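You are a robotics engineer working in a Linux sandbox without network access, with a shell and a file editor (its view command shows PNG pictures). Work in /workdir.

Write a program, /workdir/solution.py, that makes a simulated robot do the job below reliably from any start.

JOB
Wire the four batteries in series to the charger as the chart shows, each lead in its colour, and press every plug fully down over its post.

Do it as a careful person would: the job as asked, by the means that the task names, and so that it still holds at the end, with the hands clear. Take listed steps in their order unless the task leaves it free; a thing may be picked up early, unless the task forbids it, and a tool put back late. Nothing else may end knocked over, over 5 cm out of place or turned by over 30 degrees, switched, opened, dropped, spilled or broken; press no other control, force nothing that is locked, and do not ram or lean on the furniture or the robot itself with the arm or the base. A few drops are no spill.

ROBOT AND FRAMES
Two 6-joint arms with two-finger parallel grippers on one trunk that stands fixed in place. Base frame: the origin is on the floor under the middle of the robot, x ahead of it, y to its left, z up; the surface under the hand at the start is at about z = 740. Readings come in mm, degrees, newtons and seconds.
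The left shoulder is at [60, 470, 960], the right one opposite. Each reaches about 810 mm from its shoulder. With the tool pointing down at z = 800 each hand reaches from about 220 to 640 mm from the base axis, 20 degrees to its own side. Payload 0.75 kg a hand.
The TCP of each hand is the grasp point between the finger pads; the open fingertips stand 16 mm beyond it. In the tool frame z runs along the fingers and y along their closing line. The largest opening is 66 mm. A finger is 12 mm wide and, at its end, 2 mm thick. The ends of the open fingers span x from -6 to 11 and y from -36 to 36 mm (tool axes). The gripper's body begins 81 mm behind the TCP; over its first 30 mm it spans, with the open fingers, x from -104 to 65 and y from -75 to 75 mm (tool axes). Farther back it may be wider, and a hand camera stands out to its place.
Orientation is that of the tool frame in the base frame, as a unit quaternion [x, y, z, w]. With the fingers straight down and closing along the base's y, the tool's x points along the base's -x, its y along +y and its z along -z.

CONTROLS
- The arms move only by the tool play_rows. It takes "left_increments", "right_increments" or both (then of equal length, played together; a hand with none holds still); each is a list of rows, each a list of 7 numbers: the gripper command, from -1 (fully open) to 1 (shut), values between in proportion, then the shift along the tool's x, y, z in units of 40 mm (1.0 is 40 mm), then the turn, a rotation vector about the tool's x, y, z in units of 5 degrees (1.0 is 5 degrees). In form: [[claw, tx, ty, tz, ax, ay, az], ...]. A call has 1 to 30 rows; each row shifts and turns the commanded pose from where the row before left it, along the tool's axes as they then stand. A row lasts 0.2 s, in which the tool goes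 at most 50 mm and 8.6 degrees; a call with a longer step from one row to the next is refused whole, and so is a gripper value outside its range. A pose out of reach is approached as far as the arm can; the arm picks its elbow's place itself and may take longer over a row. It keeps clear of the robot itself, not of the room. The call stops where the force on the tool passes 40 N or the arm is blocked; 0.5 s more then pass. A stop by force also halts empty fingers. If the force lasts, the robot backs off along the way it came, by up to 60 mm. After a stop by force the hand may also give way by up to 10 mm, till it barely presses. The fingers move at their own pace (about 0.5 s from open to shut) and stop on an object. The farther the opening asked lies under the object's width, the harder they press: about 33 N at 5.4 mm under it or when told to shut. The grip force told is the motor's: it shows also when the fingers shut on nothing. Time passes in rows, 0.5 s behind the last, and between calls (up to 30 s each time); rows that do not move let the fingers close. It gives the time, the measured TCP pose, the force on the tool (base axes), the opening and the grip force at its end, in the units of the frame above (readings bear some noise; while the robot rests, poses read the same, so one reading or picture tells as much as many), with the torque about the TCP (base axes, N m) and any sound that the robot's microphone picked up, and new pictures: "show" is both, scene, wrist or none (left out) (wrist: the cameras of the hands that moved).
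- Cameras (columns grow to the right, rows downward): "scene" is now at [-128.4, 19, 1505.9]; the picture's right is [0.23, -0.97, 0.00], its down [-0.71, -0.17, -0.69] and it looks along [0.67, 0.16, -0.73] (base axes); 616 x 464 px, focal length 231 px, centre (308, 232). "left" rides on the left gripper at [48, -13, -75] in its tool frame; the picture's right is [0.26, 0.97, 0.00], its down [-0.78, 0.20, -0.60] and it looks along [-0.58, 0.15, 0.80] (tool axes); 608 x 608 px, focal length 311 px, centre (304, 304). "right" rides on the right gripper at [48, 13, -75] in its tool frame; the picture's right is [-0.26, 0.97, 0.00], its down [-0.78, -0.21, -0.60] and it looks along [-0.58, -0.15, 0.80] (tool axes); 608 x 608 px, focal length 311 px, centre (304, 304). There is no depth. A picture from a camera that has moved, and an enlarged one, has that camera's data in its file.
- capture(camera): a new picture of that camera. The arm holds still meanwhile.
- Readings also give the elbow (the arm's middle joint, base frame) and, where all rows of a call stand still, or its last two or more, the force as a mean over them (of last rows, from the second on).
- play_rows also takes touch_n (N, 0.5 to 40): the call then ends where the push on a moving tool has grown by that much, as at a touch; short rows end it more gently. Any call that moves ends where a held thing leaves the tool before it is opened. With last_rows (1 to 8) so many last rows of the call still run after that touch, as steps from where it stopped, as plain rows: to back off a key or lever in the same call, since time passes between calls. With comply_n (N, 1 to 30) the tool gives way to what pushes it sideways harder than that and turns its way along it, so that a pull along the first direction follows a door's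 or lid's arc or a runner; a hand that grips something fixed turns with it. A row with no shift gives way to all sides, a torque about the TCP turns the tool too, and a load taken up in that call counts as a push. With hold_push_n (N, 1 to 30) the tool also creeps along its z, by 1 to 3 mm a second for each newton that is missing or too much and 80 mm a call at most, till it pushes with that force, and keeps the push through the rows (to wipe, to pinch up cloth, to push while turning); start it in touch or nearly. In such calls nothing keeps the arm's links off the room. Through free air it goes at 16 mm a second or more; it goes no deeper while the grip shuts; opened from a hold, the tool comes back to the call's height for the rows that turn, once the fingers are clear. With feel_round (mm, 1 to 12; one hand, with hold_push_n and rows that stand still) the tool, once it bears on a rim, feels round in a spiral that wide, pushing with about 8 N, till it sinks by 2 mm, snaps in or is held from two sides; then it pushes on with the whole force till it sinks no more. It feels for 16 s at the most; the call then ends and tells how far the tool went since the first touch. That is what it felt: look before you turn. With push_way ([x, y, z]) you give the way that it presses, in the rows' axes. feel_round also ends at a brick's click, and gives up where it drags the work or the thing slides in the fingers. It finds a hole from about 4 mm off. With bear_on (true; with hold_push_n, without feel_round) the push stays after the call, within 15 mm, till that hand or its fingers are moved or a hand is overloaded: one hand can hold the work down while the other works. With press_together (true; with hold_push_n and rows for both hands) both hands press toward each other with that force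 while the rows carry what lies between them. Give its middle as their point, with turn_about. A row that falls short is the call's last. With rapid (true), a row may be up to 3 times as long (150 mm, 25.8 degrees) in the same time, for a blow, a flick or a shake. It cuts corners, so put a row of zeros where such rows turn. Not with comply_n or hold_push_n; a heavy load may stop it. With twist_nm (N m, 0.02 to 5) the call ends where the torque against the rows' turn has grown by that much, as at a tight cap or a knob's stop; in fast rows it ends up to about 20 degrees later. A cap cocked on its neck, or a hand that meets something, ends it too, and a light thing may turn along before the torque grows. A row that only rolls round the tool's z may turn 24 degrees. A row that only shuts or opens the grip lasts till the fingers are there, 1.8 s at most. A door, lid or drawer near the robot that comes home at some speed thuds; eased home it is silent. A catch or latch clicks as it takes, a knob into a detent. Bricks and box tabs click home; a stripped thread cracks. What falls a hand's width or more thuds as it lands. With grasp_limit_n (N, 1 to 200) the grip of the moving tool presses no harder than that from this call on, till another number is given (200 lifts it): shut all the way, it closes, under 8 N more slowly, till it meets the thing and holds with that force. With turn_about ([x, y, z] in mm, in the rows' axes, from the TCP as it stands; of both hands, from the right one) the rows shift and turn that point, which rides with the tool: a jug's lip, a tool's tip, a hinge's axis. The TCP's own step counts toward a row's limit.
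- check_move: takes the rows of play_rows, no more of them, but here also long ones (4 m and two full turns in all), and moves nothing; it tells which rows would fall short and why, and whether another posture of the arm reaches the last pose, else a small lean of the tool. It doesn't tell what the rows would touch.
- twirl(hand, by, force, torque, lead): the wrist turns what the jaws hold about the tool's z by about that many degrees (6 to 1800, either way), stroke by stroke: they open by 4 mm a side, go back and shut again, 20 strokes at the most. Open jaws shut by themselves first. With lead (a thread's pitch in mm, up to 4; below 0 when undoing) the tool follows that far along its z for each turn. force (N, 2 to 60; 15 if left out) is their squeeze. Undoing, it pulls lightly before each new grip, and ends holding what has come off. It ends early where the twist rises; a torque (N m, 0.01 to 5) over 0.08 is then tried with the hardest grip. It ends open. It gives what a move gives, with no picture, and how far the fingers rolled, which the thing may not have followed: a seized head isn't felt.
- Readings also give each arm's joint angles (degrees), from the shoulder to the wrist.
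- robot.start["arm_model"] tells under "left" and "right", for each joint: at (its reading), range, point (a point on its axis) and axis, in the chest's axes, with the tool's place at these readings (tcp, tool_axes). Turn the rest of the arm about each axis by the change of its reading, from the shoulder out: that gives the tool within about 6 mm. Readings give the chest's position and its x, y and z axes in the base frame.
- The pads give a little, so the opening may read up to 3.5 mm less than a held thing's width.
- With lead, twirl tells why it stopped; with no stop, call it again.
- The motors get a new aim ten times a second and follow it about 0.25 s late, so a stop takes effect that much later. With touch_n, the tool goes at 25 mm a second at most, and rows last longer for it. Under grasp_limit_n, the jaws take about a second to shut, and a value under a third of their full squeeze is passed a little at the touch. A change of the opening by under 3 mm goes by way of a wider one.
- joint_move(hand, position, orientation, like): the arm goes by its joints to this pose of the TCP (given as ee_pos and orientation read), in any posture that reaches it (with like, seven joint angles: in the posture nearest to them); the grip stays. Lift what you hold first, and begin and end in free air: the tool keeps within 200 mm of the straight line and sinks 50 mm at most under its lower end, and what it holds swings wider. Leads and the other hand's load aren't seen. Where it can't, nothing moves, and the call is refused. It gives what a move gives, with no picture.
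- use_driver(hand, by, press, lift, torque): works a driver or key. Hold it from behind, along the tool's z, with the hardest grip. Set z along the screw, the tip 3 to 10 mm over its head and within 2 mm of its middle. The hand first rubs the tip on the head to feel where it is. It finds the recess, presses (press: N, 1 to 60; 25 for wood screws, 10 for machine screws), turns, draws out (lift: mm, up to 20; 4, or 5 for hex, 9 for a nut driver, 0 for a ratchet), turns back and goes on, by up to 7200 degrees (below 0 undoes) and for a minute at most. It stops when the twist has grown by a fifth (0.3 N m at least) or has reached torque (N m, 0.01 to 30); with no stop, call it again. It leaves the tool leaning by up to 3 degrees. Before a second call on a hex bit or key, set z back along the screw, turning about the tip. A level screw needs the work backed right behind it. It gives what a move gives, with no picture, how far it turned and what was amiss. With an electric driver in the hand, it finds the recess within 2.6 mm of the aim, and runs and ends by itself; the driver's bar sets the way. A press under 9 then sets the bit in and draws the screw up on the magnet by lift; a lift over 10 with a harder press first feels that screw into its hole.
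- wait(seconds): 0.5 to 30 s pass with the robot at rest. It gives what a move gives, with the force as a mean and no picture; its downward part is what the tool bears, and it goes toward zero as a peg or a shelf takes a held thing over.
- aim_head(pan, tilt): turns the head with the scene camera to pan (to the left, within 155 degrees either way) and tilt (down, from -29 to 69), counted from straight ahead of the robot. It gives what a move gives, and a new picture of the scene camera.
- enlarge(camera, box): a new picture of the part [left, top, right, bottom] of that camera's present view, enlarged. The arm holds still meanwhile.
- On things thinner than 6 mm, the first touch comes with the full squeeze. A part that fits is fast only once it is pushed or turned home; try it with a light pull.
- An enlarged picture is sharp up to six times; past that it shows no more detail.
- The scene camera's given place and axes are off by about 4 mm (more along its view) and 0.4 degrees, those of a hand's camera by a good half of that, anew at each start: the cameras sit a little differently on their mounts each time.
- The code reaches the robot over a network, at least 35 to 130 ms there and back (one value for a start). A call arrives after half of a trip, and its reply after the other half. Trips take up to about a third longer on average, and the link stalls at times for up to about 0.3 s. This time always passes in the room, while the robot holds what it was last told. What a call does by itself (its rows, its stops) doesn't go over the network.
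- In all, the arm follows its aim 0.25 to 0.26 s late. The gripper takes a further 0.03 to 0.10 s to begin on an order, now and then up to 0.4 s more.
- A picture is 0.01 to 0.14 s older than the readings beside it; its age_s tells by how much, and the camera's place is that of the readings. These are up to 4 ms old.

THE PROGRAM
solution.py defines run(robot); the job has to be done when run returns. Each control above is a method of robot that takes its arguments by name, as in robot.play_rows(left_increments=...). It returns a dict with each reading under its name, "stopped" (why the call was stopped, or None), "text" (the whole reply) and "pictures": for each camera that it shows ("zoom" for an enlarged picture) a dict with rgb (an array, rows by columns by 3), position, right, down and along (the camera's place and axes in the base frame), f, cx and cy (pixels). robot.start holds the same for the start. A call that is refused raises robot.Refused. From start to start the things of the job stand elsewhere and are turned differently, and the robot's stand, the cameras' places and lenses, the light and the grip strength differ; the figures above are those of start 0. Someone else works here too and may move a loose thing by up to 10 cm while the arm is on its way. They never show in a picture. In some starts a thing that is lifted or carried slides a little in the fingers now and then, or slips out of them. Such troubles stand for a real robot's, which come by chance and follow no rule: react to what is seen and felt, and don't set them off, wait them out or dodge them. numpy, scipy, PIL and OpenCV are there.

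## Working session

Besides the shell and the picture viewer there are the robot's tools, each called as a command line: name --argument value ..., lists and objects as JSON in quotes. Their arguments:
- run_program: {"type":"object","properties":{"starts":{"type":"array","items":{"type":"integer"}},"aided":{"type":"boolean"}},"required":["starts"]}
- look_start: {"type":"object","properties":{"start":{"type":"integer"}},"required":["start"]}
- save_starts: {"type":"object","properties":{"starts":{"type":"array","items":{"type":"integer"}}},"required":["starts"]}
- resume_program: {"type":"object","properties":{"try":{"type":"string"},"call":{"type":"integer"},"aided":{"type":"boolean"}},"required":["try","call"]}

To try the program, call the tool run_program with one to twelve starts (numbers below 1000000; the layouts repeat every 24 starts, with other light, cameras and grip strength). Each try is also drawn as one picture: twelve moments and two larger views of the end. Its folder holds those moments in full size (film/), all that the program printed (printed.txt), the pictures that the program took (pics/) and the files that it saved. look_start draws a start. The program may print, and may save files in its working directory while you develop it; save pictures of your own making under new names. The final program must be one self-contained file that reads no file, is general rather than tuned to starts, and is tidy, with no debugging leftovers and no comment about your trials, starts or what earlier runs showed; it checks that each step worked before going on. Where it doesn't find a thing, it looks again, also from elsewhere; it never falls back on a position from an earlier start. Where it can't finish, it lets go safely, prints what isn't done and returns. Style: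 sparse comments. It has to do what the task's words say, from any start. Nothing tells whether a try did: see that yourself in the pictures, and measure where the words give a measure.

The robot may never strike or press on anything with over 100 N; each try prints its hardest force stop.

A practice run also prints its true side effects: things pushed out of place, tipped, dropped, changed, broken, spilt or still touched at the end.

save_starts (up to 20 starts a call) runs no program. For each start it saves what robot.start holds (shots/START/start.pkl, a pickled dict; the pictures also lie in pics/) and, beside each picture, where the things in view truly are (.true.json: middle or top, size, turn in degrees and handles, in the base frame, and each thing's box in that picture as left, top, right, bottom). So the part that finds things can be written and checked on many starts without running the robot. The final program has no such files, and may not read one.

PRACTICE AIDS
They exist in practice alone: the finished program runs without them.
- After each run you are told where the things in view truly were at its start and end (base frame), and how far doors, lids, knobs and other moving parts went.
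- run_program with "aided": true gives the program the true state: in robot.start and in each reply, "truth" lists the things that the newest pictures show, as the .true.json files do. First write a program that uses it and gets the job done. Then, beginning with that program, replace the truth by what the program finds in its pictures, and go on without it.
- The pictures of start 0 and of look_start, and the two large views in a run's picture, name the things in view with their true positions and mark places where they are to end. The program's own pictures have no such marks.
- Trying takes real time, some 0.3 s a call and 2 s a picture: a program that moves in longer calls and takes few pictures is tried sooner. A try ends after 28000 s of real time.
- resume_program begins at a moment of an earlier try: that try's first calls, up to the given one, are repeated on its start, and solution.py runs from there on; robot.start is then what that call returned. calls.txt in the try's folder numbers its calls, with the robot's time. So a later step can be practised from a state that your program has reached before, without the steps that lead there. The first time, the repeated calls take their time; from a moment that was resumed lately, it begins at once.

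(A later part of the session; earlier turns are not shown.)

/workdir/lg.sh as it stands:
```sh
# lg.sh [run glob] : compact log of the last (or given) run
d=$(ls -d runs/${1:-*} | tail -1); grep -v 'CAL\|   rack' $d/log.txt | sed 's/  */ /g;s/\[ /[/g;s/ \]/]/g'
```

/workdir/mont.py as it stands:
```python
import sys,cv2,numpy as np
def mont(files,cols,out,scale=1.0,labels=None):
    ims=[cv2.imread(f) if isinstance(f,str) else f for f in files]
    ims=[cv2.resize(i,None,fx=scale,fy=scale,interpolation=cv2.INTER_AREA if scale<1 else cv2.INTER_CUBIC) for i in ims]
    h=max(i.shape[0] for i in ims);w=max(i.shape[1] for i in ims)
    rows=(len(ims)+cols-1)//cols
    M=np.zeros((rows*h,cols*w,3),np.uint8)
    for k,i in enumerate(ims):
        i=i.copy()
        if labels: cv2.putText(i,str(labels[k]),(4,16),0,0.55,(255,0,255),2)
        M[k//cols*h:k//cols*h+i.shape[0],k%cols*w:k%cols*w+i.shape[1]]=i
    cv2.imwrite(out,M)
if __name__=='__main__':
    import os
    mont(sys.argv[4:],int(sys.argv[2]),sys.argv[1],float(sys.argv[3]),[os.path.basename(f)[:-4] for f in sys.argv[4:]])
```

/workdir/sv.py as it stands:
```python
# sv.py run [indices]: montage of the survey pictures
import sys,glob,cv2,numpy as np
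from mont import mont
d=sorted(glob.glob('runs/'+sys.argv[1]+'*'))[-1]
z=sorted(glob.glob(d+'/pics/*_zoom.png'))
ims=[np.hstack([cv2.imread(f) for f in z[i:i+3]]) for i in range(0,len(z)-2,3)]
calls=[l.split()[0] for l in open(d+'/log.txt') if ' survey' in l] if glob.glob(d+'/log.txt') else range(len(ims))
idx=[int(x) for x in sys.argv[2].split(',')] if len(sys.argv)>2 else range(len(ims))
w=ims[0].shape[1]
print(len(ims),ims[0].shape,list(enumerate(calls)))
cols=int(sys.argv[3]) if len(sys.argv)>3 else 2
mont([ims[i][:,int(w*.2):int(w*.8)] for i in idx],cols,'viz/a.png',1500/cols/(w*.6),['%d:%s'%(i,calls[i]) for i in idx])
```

View /workdir/viz/a.png

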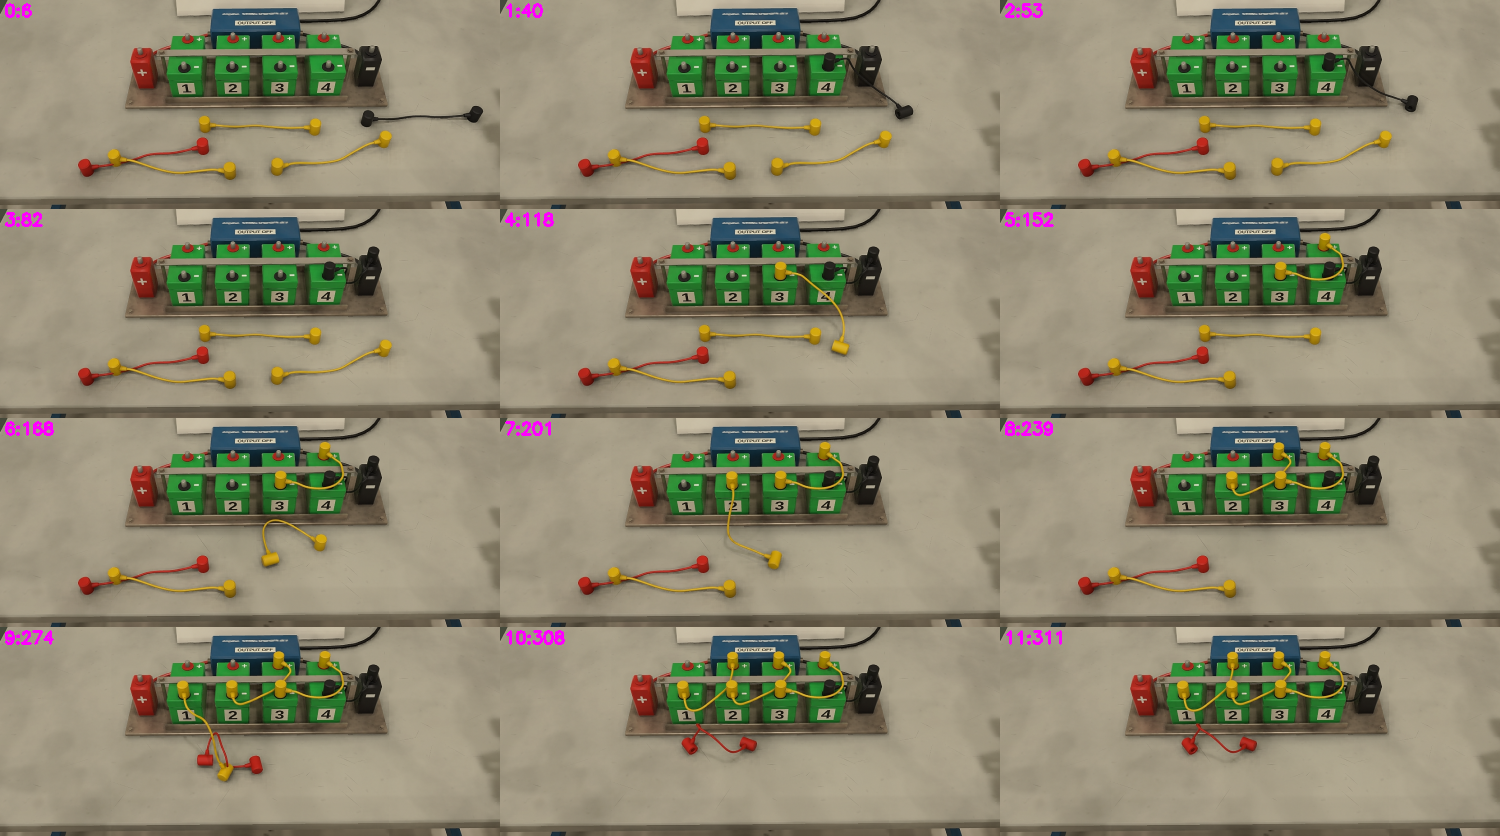

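```bash
cd /workdir && P=runs/036_start89/pics; python3 mont.py viz/b.png 3 0.8 $P/245_left.png $P/246_left.png $P/248_left.png runs/036_start89/film/10_564s.png $P/279_left.png $P/283_left.png; python3 - <<'E'
import cv2,glob,numpy as np
z=sorted(glob.glob('/workdir/runs/036_start89/pics/*_zoom.png'))
o=[]
for i in (8,9,10):
    im=np.hstack([cv2.imread(f) for f in z[3*i:3*i+3]])
    o.append(cv2.resize(im[150:440,500:1000],None,fx=1.0,fy=1.0))
cv2.imwrite('/workdir/viz/c.png',cv2.resize(np.hstack(o),None,fx=1.2,fy=1.2,interpolation=cv2.INTER_CUBIC))
E
```

```text
(no output)
```

View /workdir/viz/b.png

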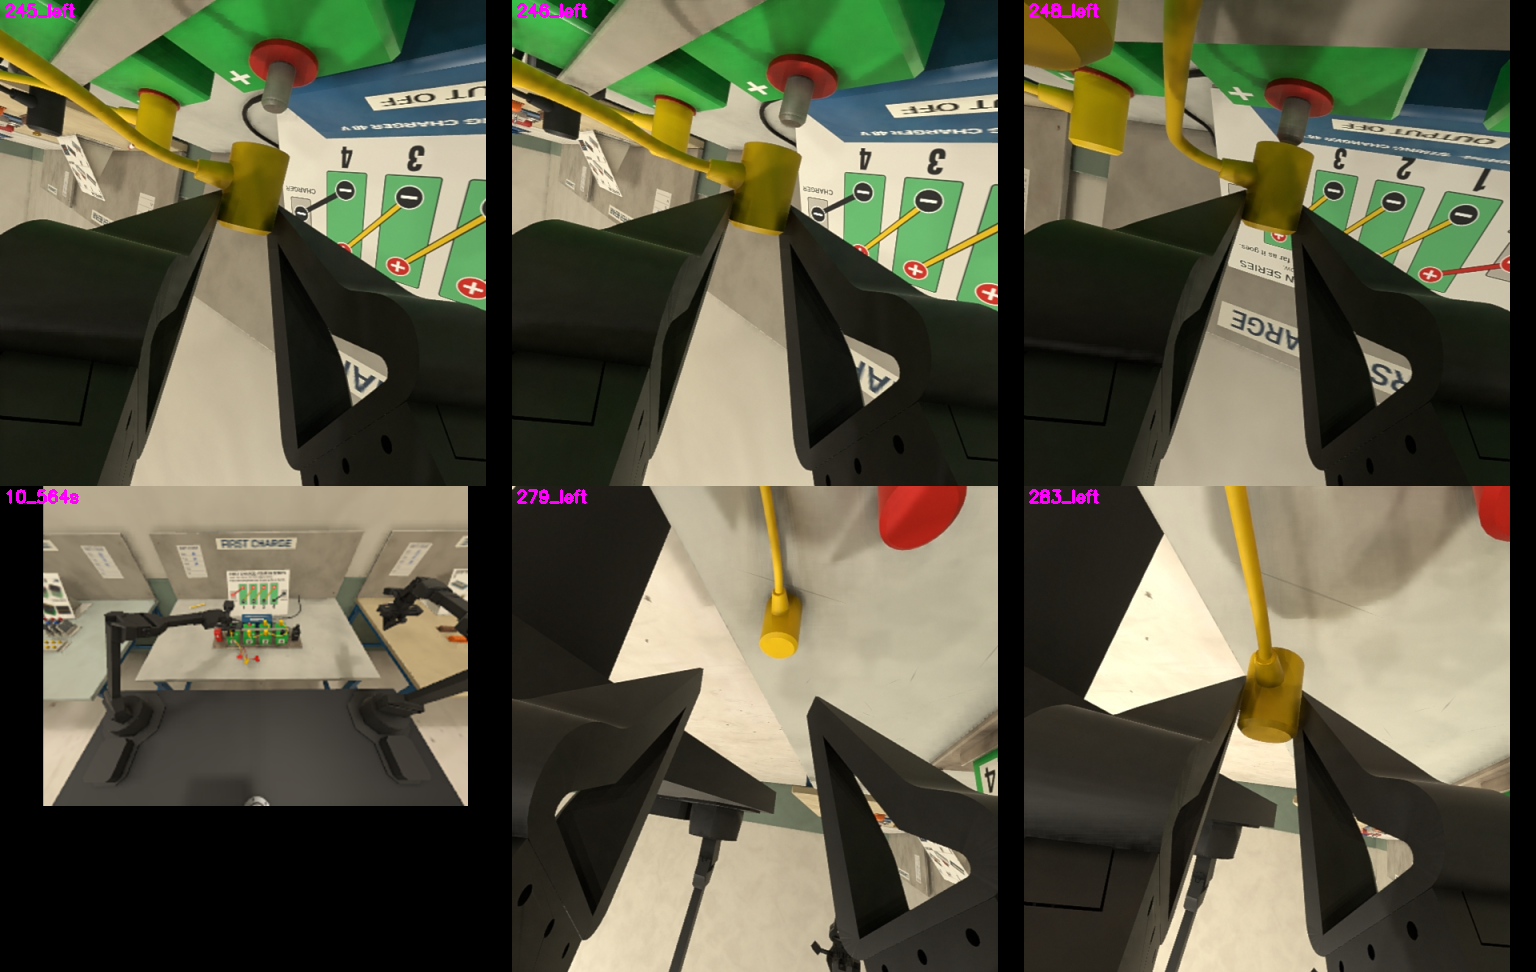

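View /workdir/viz/c.png

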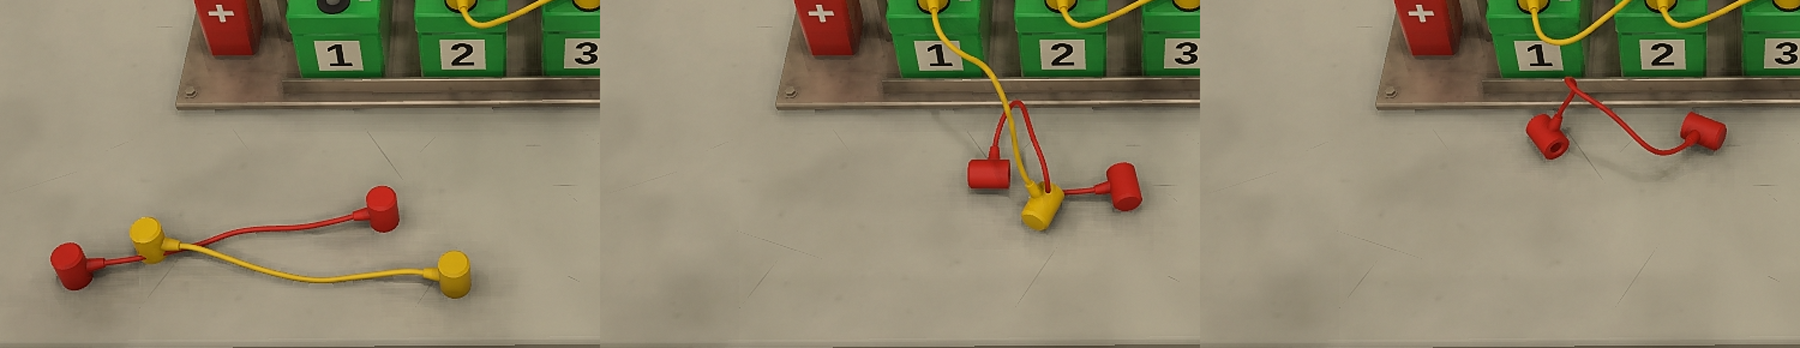

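```bash
cd /workdir && sh lg.sh 036_start56 | awk '$1>=232 && $1<=267' | grep -v 'margin' | cut -c1-200; grep -h 'proud 1 -' runs/036_start56/log.txt; grep -h 'PLAN' runs/0[23]*/log.txt | grep -E ' 850\. ?\]' | cut -c1-150; ls runs/036_start56/pics/*.png | awk -F/ '{print $NF}' | awk -F_ '$1>=245 && $1<=284' | tr '\n' ' '
```

```text
 232 proud charger - -1.6 [-0.7 -0. -1.1] [18.2 34.] core 0.99
 232 proud 4 - -1.3 [-0.7 -0.4 -0.8] [20.8 41.] core 0.99
 232 proud 3 - -1.5 [-0.8 -0.1 -0.8] [33.3 41.] core 1.00
 232 proud 4 + -1.5 [-0.5 -0. -1.1] [21. 33.] core 1.00
 232 proud 2 - -1.6 [-0.8 -0. -0.8] [34.4 39.] core 1.00
 232 proud 3 + -1.0 [-0.7 -0.1 -0.4] [24.5 38.] core 1.00
 232 survey r[404 362]0.80/3~0.9 r[450 147]0.79/3~0.9 y[507 -457]0.68/90~0.9 y[434 -252]0.68/90~0.9
 232 route room 52 n 56
 232 PLAN right yellow p[433.7 -252.2 751.] tilt 90 boot -98/8 -> 1 - boot 160 lay -155 cost 16.9 grip az -100 tilt 55 [44. 40. 115. -90. 26. -45.]
 234 inspect 0.70 p[433.3 -252. 749.6] tilt 90 boot -96/6 off [-0.4 0.2 -1.4]
 235 near 28 76/99 p[433.7 -252.2 751.1] tilt 88 boot -96/4 miss [2.8 -7.3 -29.5]
 236 near 0 96/124 p[433.7 -252.2 751.1] tilt 91 boot -96/4 miss [-1.4 -1. -2.3]
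 237 width 20.1
 238 held [11.5 0.1 18.] [-47.4 -0.5 -32.2] 77/103
 241 held [11.9 0.1 17.6] [-47.6 0.2 -31.9] 69/104
 241 foot [-14.9 2.5 28.8] lean [-0.3 1.5] F [-9. -9.9 -0.3]
 242 held [12.1 0. 17.4] [-49.2 -0.2 -29.4] 69/102
 242 foot [2.3 -3.3 25.4] lean [1.6 3.4] F [-12. -13.1 0.7]
 243 held [11.9 0.3 16.5] [-47.9 0.4 -31.5] 69/104
 243 foot [2.7 -2.7 13.7] lean [-1.2 -1.3] F [12.4 12.6 -2.]
 244 held [12. 0.2 17.1] [-49.5 -0.4 -28.8] 75/105
 244 foot [1.2 -1.7 15.8] lean [1.7 3.1] F [-11.7 -12.5 1.2]
 245 held [12.4 0.1 15.8] [-50.9 -0.4 -26.4] 79/104
 245 foot [-0.3 -0.3 7.8] lean [1.3 2.8] F [10.3 10.9 -1.9]
 246 sink 2 [0. -0.2 5.7] [9.7 7.3 0.]
 247 sink 4 [0. -0. 4.4] [-2.3 -2.7 9.7]
 248 sink 6 [0.1 -0. 3.5] [-7.1 -5.9 10.9]
 249 sink 8 [-0. -0.3 -0.4] [-4.8 -3.7 11.9]
 252 TRAILS [0.7 -2.3 -14.3] [5.6 6.4 -6.8]
 253 posted 1 - [-0.4 -0.4 -0.] lean [-0.9 -1.2] 79/120 core 1.00
 255 sink 5 [0.6 -0.1 -1.4] [-10. -9.9 16.4]
 256 sink 12 [0.3 -0.7 -1.5] [4.3 3.5 9.]
 257 sink 20 [-0.7 -1.2 -1.8] [7.2 7.1 16.9]
 258 press [-0.8 -1.4 -1.8] F [7.3 6.9 17.3]
 260 RETRY the right arm stopped: stopped in row 3 (right hand): the held thing left the tool; the commanded pose is now the measured one
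 267 proud charger - -1.6 [-0.7 0. -1.1] [18.2 34.] core 0.99
 267 proud 4 - -1.3 [-0.7 -0.4 -0.8] [20.8 41.] core 0.99
 267 proud 3 - -1.5 [-0.8 -0.1 -0.8] [33.5 41.] core 1.00
 267 proud 4 + -1.5 [-0.5 -0. -1.1] [21. 33.] core 1.00
 267 proud 2 - -1.6 [-0.9 -0. -0.8] [34.5 39.] core 1.00
 267 proud 3 + -1.0 [-0.7 -0.1 -0.4] [24.5 38.] core 1.00
 267 proud 1 - -0.2 [-0.3 -0.1 0.] [32.7 37.] core 1.00
 267 survey r[404 362]0.80/3~0.9 r[450 147]0.79/3~0.9 y[409 120]0.68/90~1.0
 267 FREE 1 - D 113 az -172 p[409.2 119.7 751.] tilt 90 boot 90/20 top rel -8 share 0.68 link 0.96
 267 route room 53 n 38
 267 PLAN left yellow p[409.2 119.7 751.] tilt 90 boot 90/20 -> 2 + boot -170 cost 3.8 grip az 110 tilt 50 [-61. 49. 98. 71. 34. 53.]
 267    proud 1 - -0.2 [-0.3 -0.1  0. ] [32.7 37. ] core 1.00
 297    proud 1 - -0.3 [-0.3 -0.1 -0.1] [32.5 37. ] core 1.00
 331    proud 1 - -0.3 [-0.3 -0.1 -0.1] [32.5 37. ] core 1.00
 363    proud 1 - -0.2 [-0.4 -0.2  0.2] [31.5 37. ] core 1.00
   43 PLAN right yellow p[509.9 -49.8 850. ] tilt 0 boot -142/0 -> 3 - boot -142 cost 0.0 grip az 180 tilt 30 [45. 52. 61. -9. 38.  9.]
   48 PLAN right yellow p[509.9 -49.8 850. ] tilt 0 boot -142/0 -> 3 - boot -142 cost 0.0 grip az 180 tilt 30 [45. 52. 61. -9. 38.  9.]
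   54 PLAN right yellow p[509.9 -49.8 850. ] tilt 0 boot -142/0 -> 3 - boot -142 cost 0.0 grip az 180 tilt 30 [45. 52. 61. -9. 38.  9.]
   63 PLAN right yellow p[509.9 -49.8 850. ] tilt 0 boot -142/0 -> 3 - boot -142 cost 0.0 grip az 180 tilt 30 [45. 52. 61. -9. 38.  9.]
   70 PLAN right yellow p[513.5  33.1 850. ] tilt 0 boot -132/0 -> 2 - boot -130 cost 3.9 grip az 180 tilt 35 [48. 64. 42. -1. 40.  3.]
   74 PLAN right yellow p[513.5  33.1 850. ] tilt 0 boot -132/0 -> 2 - boot -132 cost 0.1 grip az 180 tilt 35 [49. 63. 41. -1. 41.  3.]
   90 PLAN right yellow p[513.5  33.1 850. ] tilt 0 boot -150/0 -> 2 - boot -130 cost 3.9 grip az 180 tilt 40 [ 53.  62.  45. -24.  38.  39.]
   99 PLAN right yellow p[513.5  33.1 850. ] tilt 0 boot -131/0 -> 2 - boot -130 cost 3.9 grip az 180 tilt 40 [48. 61. 47.  1. 32.  0.]
  105 PLAN right yellow p[513.5  33.1 850. ] tilt 0 boot -129/0 -> 2 - boot -130 cost 3.9 grip az 180 tilt 35 [48. 63. 41.  2. 41. -2.]
   49 PLAN right yellow p[521.1 -56.5 850. ] tilt 0 boot -161/0 -> 3 - boot -161 cost 0.0 grip az 180 tilt 30 [ 47.  52.  59. -19.  43.  41.]
   56 PLAN right yellow p[521.1 -56.5 850. ] tilt 0 boot -161/0 -> 3 - boot -161 cost 0.0 grip az 180 tilt 30 [ 47.  52.  59. -19.  43.  41.]
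   62 PLAN right yellow p[521.1 -56.5 850. ] tilt 0 boot -161/0 -> 3 - boot -161 cost 0.0 grip az 180 tilt 30 [ 47.  52.  59. -19.  43.  41.]
  61 PLAN right black p[ 510.1 -144.8  850. ] tilt 0 boot -103/0 -> 4 - boot -103 cost 0.0 grip az 180 tilt 30 [ 29.  46.  71.  27.  47. -68.]
  90 PLAN right black p[ 510.1 -144.8  850. ] tilt 0 boot -94/0 -> 4 - boot -94 cost 0.0 grip az 180 tilt 30 [ 28.  48.  67.  28.  53. -76.]
 119 PLAN right black p[ 510.1 -144.8  850. ] tilt 0 boot -82/0 -> 4 - boot -82 cost 0.0 grip az 180 tilt 30 [ 27.  52.  61.  28.  62. -85.]
 397 PLAN left yellow p[509.5 140.2 850. ] tilt 0 boot -150/0 -> 1 - boot -150 cost 5.9 grip az 180 tilt 30 [-46.  54.  57.  28.  64. -91.]
 106 PLAN right black p[ 557.3 -247.1  850. ] tilt 0 boot -163/0 -> charger - boot -163 cost 0.1 grip az 180 tilt 25 [ 28.  41.  78. -11.  36.  14.]
 207 PLAN right yellow p[515.6 -59.5 850. ] tilt 0 boot -139/0 -> 3 - boot -140 cost 3.1 grip az 180 tilt 30 [44. 51. 62. -6. 37.  3.]
 320 PLAN right yellow p[515.6 -59.5 850. ] tilt 0 boot -129/0 -> 3 - boot -130 cost 3.5 grip az 180 tilt 30 [ 42.  52.  61.   4.  38. -15.]
 364 PLAN right yellow p[515.6 -59.5 850. ] tilt 0 boot -129/0 -> 3 - boot -130 cost 3.4 grip az 180 tilt 30 [ 42.  52.  61.   3.  38. -14.]
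  39 PLAN right black p[ 562.3 -245.1  850. ] tilt 0 boot 120/0 -> charger - boot 120  cost 0.8 grip az -30 tilt 30 [ 13.  51.  62.  36.  65. -92.]
  55 PLAN right black p[ 562.3 -245.1  850. ] tilt 0 boot 120/0 -> charger - boot 120  cost 1.9 grip az -10 tilt 55 [   5.   67.   44.   56.   90. -11
  47 PLAN right black p[ 550.3 -241.   850. ] tilt 0 boot 124/0 -> charger - boot 124  cost 0.8 grip az -30 tilt 30 [ 14.  51.  62.  32.  64. -91.]
 143 PLAN right yellow p[512.8 -64.6 850. ] tilt 0 boot -89/0 -> 3 - boot -70 lay -115 cost 12.2 grip az 170 tilt 35 [ 34.  54.  58.  35.  47. -65.]
 177 PLAN right yellow p[512.8 -64.6 850. ] tilt 0 boot -68/0 -> 3 - boot -90 lay -135 cost 14.3 grip az 170 tilt 35 [ 32.  62.  42.  37.  66. -81.]
 211 PLAN right yellow p[512.8 -64.6 850. ] tilt 0 boot -89/0 -> 3 - boot -110 lay -155 cost 15.9 grip az 180 tilt 30 [ 34.  59.  47.  30.  59. -67.]
 451 PLAN left red p[555.4 217.8 850. ] tilt 0 boot 167/0 -> charger + boot 167  cost 1.6 grip az 150 tilt 35 [-19.  40.  83. -35.  30.  43.]
  42 PLAN right black p[ 551.  -243.7  850. ] tilt 0 boot 106/0 -> charger - boot 160 lay -155 cost 6.7 grip az -30 tilt 20 [ 20.  48.  65.  16.  58. 
  74 PLAN right black p[ 551.  -243.7  850. ] tilt 0 boot 167/0 -> charger - boot 120 lay 165 cost 9.5 grip az -30 tilt 15 [  21.   62.   38.    9.   
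 106 PLAN right black p[ 551.  -243.7  850. ] tilt 0 boot 119/0 -> charger - boot -60 lay -105 cost 10.5 grip az 180 tilt 30 [ 37.  59.  48. -35.  79.
 113 PLAN right black p[ 551.  -243.7  850. ] tilt 0 boot 119/0 -> charger - boot 160 lay -155 cost 10.7 grip az -30 tilt 20 [ 19.  51.  60.  17.  64.
 140 PLAN right black p[ 551.  -243.7  850. ] tilt 0 boot 160/0 -> charger - boot 160  cost 1.6 grip az -150 tilt 20 [ 28.  44.  73. -12.  45.  23.]
 155 PLAN right black p[ 551.  -243.7  850. ] tilt 0 boot 159/0 -> charger - boot -60 lay -105 cost 10.6 grip az 180 tilt 25 [ 33.  46.  70. -30.  52.
 338 PLAN left yellow p[507.2  38.6 850. ] tilt 0 boot -92/0 -> 2 - boot -90 lay -135 cost 11.4 grip az -0 tilt 30 [-37.  62.  42. -26.  61.  64.]
 390 PLAN left yellow p[507.2  38.6 850. ] tilt 0 boot -90/0 -> 2 - boot -110 lay -155 cost 13.3 grip az 10 tilt 35 [-37.  56.  54. -30.  47.  58.]
 477 PLAN left yellow p[507.2  38.6 850. ] tilt 0 boot -105/0 -> 2 - boot -105  cost 0.1 grip az 10 tilt 35 [-35.  62.  43. -33.  61.  72.]
246_right.png 247_right.png 248_right.png 249_right.png 250_right.png 257_right.png 262_right.png 267_zoom.png 268_zoom.png 269_zoom.png 272_right.png 273_right.png 274_right.png 276_right.png 279_right.png 280_right.png 281_right.png 283_right.png 284_right.png 
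```

```bash
cd /workdir && P=runs/036_start56/pics; ls $P/*.png | awk -F/ '{print $NF}' | awk -F_ '$1>=228 && $1<=246' | tr '\n' ' '; python3 - <<'E'
import json,glob
for f in sorted(glob.glob('/workdir/runs/036_start56/pics/*.png')):
    pass
import cv2
fs=sorted(glob.glob('/workdir/runs/036_start56/pics/*.png'))
z=[f for f in fs if 'zoom' in f]
print([f[-12:-9] for f in z[::3]])
E
sed -n 250,268p runs/036_start56/calls.txt
```

```text
231_left.png 236_zoom.png 237_zoom.png 238_zoom.png 239_right.png 240_right.png 241_right.png 243_right.png 246_right.png ['005', '026', '069', '106', '144', '204', '236', '267', '305', '336', '372', '406']
250 554.6 s play_rows
251 556.6 s play_rows
252 558.1 s play_rows
253 560.1 s play_rows
254 561.6 s play_rows
255 562.8 s play_rows
256 563.9 s play_rows
257 564.9 s play_rows
258 565.7 s play_rows
259 567.2 s play_rows
260 568.5 s play_rows
261 570.6 s play_rows
262 572.4 s play_rows
263 573.3 s joint_move
264 579.3 s play_rows
265 579.4 s enlarge
266 579.6 s enlarge
267 579.7 s enlarge
268 588.5 s play_rows
```

```bash
cd /workdir && P=runs/036_start56/pics; python3 mont.py viz/b.png 4 0.62 $P/241_right.png $P/243_right.png $P/246_right.png $P/248_right.png $P/250_right.png $P/257_right.png $P/262_right.png; python3 sv.py 036_start56 0,1,6,7,8,11 3
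```

```text
12 (464, 1848, 3) [(0, '6'), (1, '21'), (2, '55'), (3, '86'), (4, '119'), (5, '174'), (6, '203'), (7, '232'), (8, '267'), (9, '297'), (10, '331'), (11, '363')]
```

View /workdir/viz/b.png

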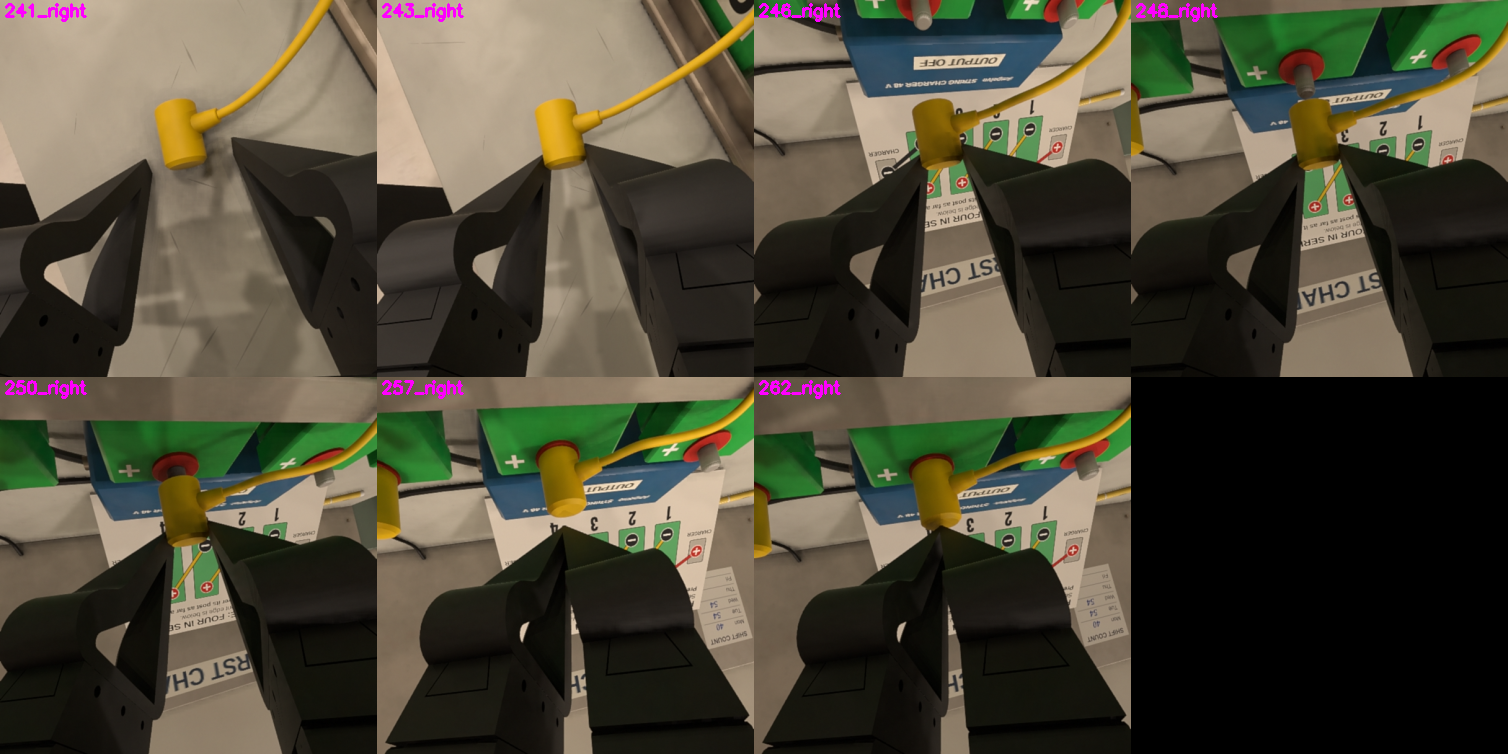

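View /workdir/viz/a.png

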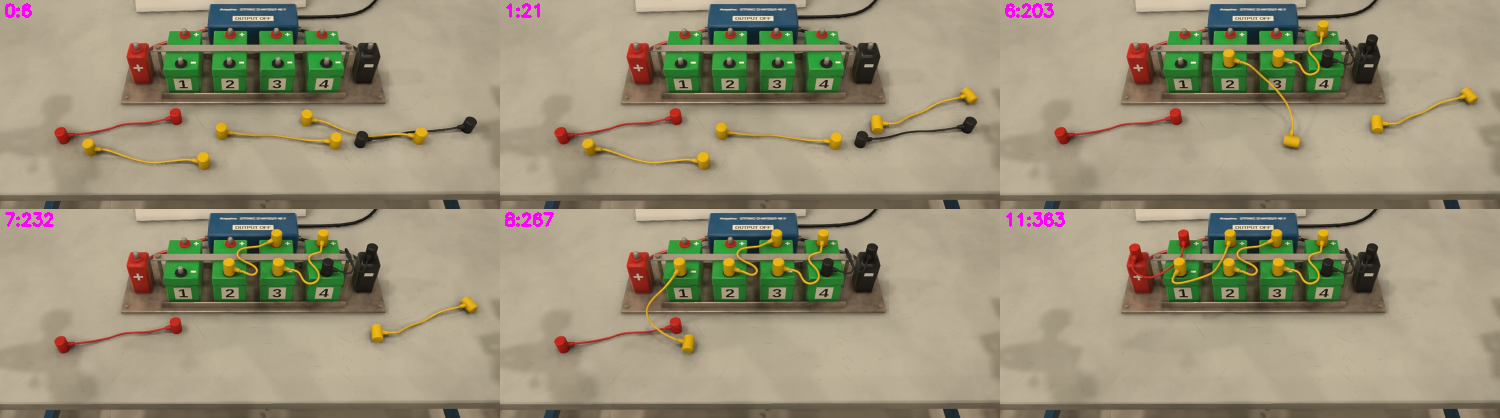

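```bash
cd /workdir && P=runs/036_start56/pics; ls $P/*.png | awk -F/ '{print $NF}' | awk -F_ '$1>=270 && $1<=305' | tr '\n' ' '; python3 mont.py viz/b.png 3 0.8 $P/279_right.png $P/284_right.png $(ls $P/*_right.png | awk -F/ '{split($NF,a,"_"); if (a[1]>284 && a[1]<305) print}')
```

```text
272_right.png 273_right.png 274_right.png 276_right.png 279_right.png 280_right.png 281_right.png 283_right.png 284_right.png 292_right.png 297_right.png 305_zoom.png 
```

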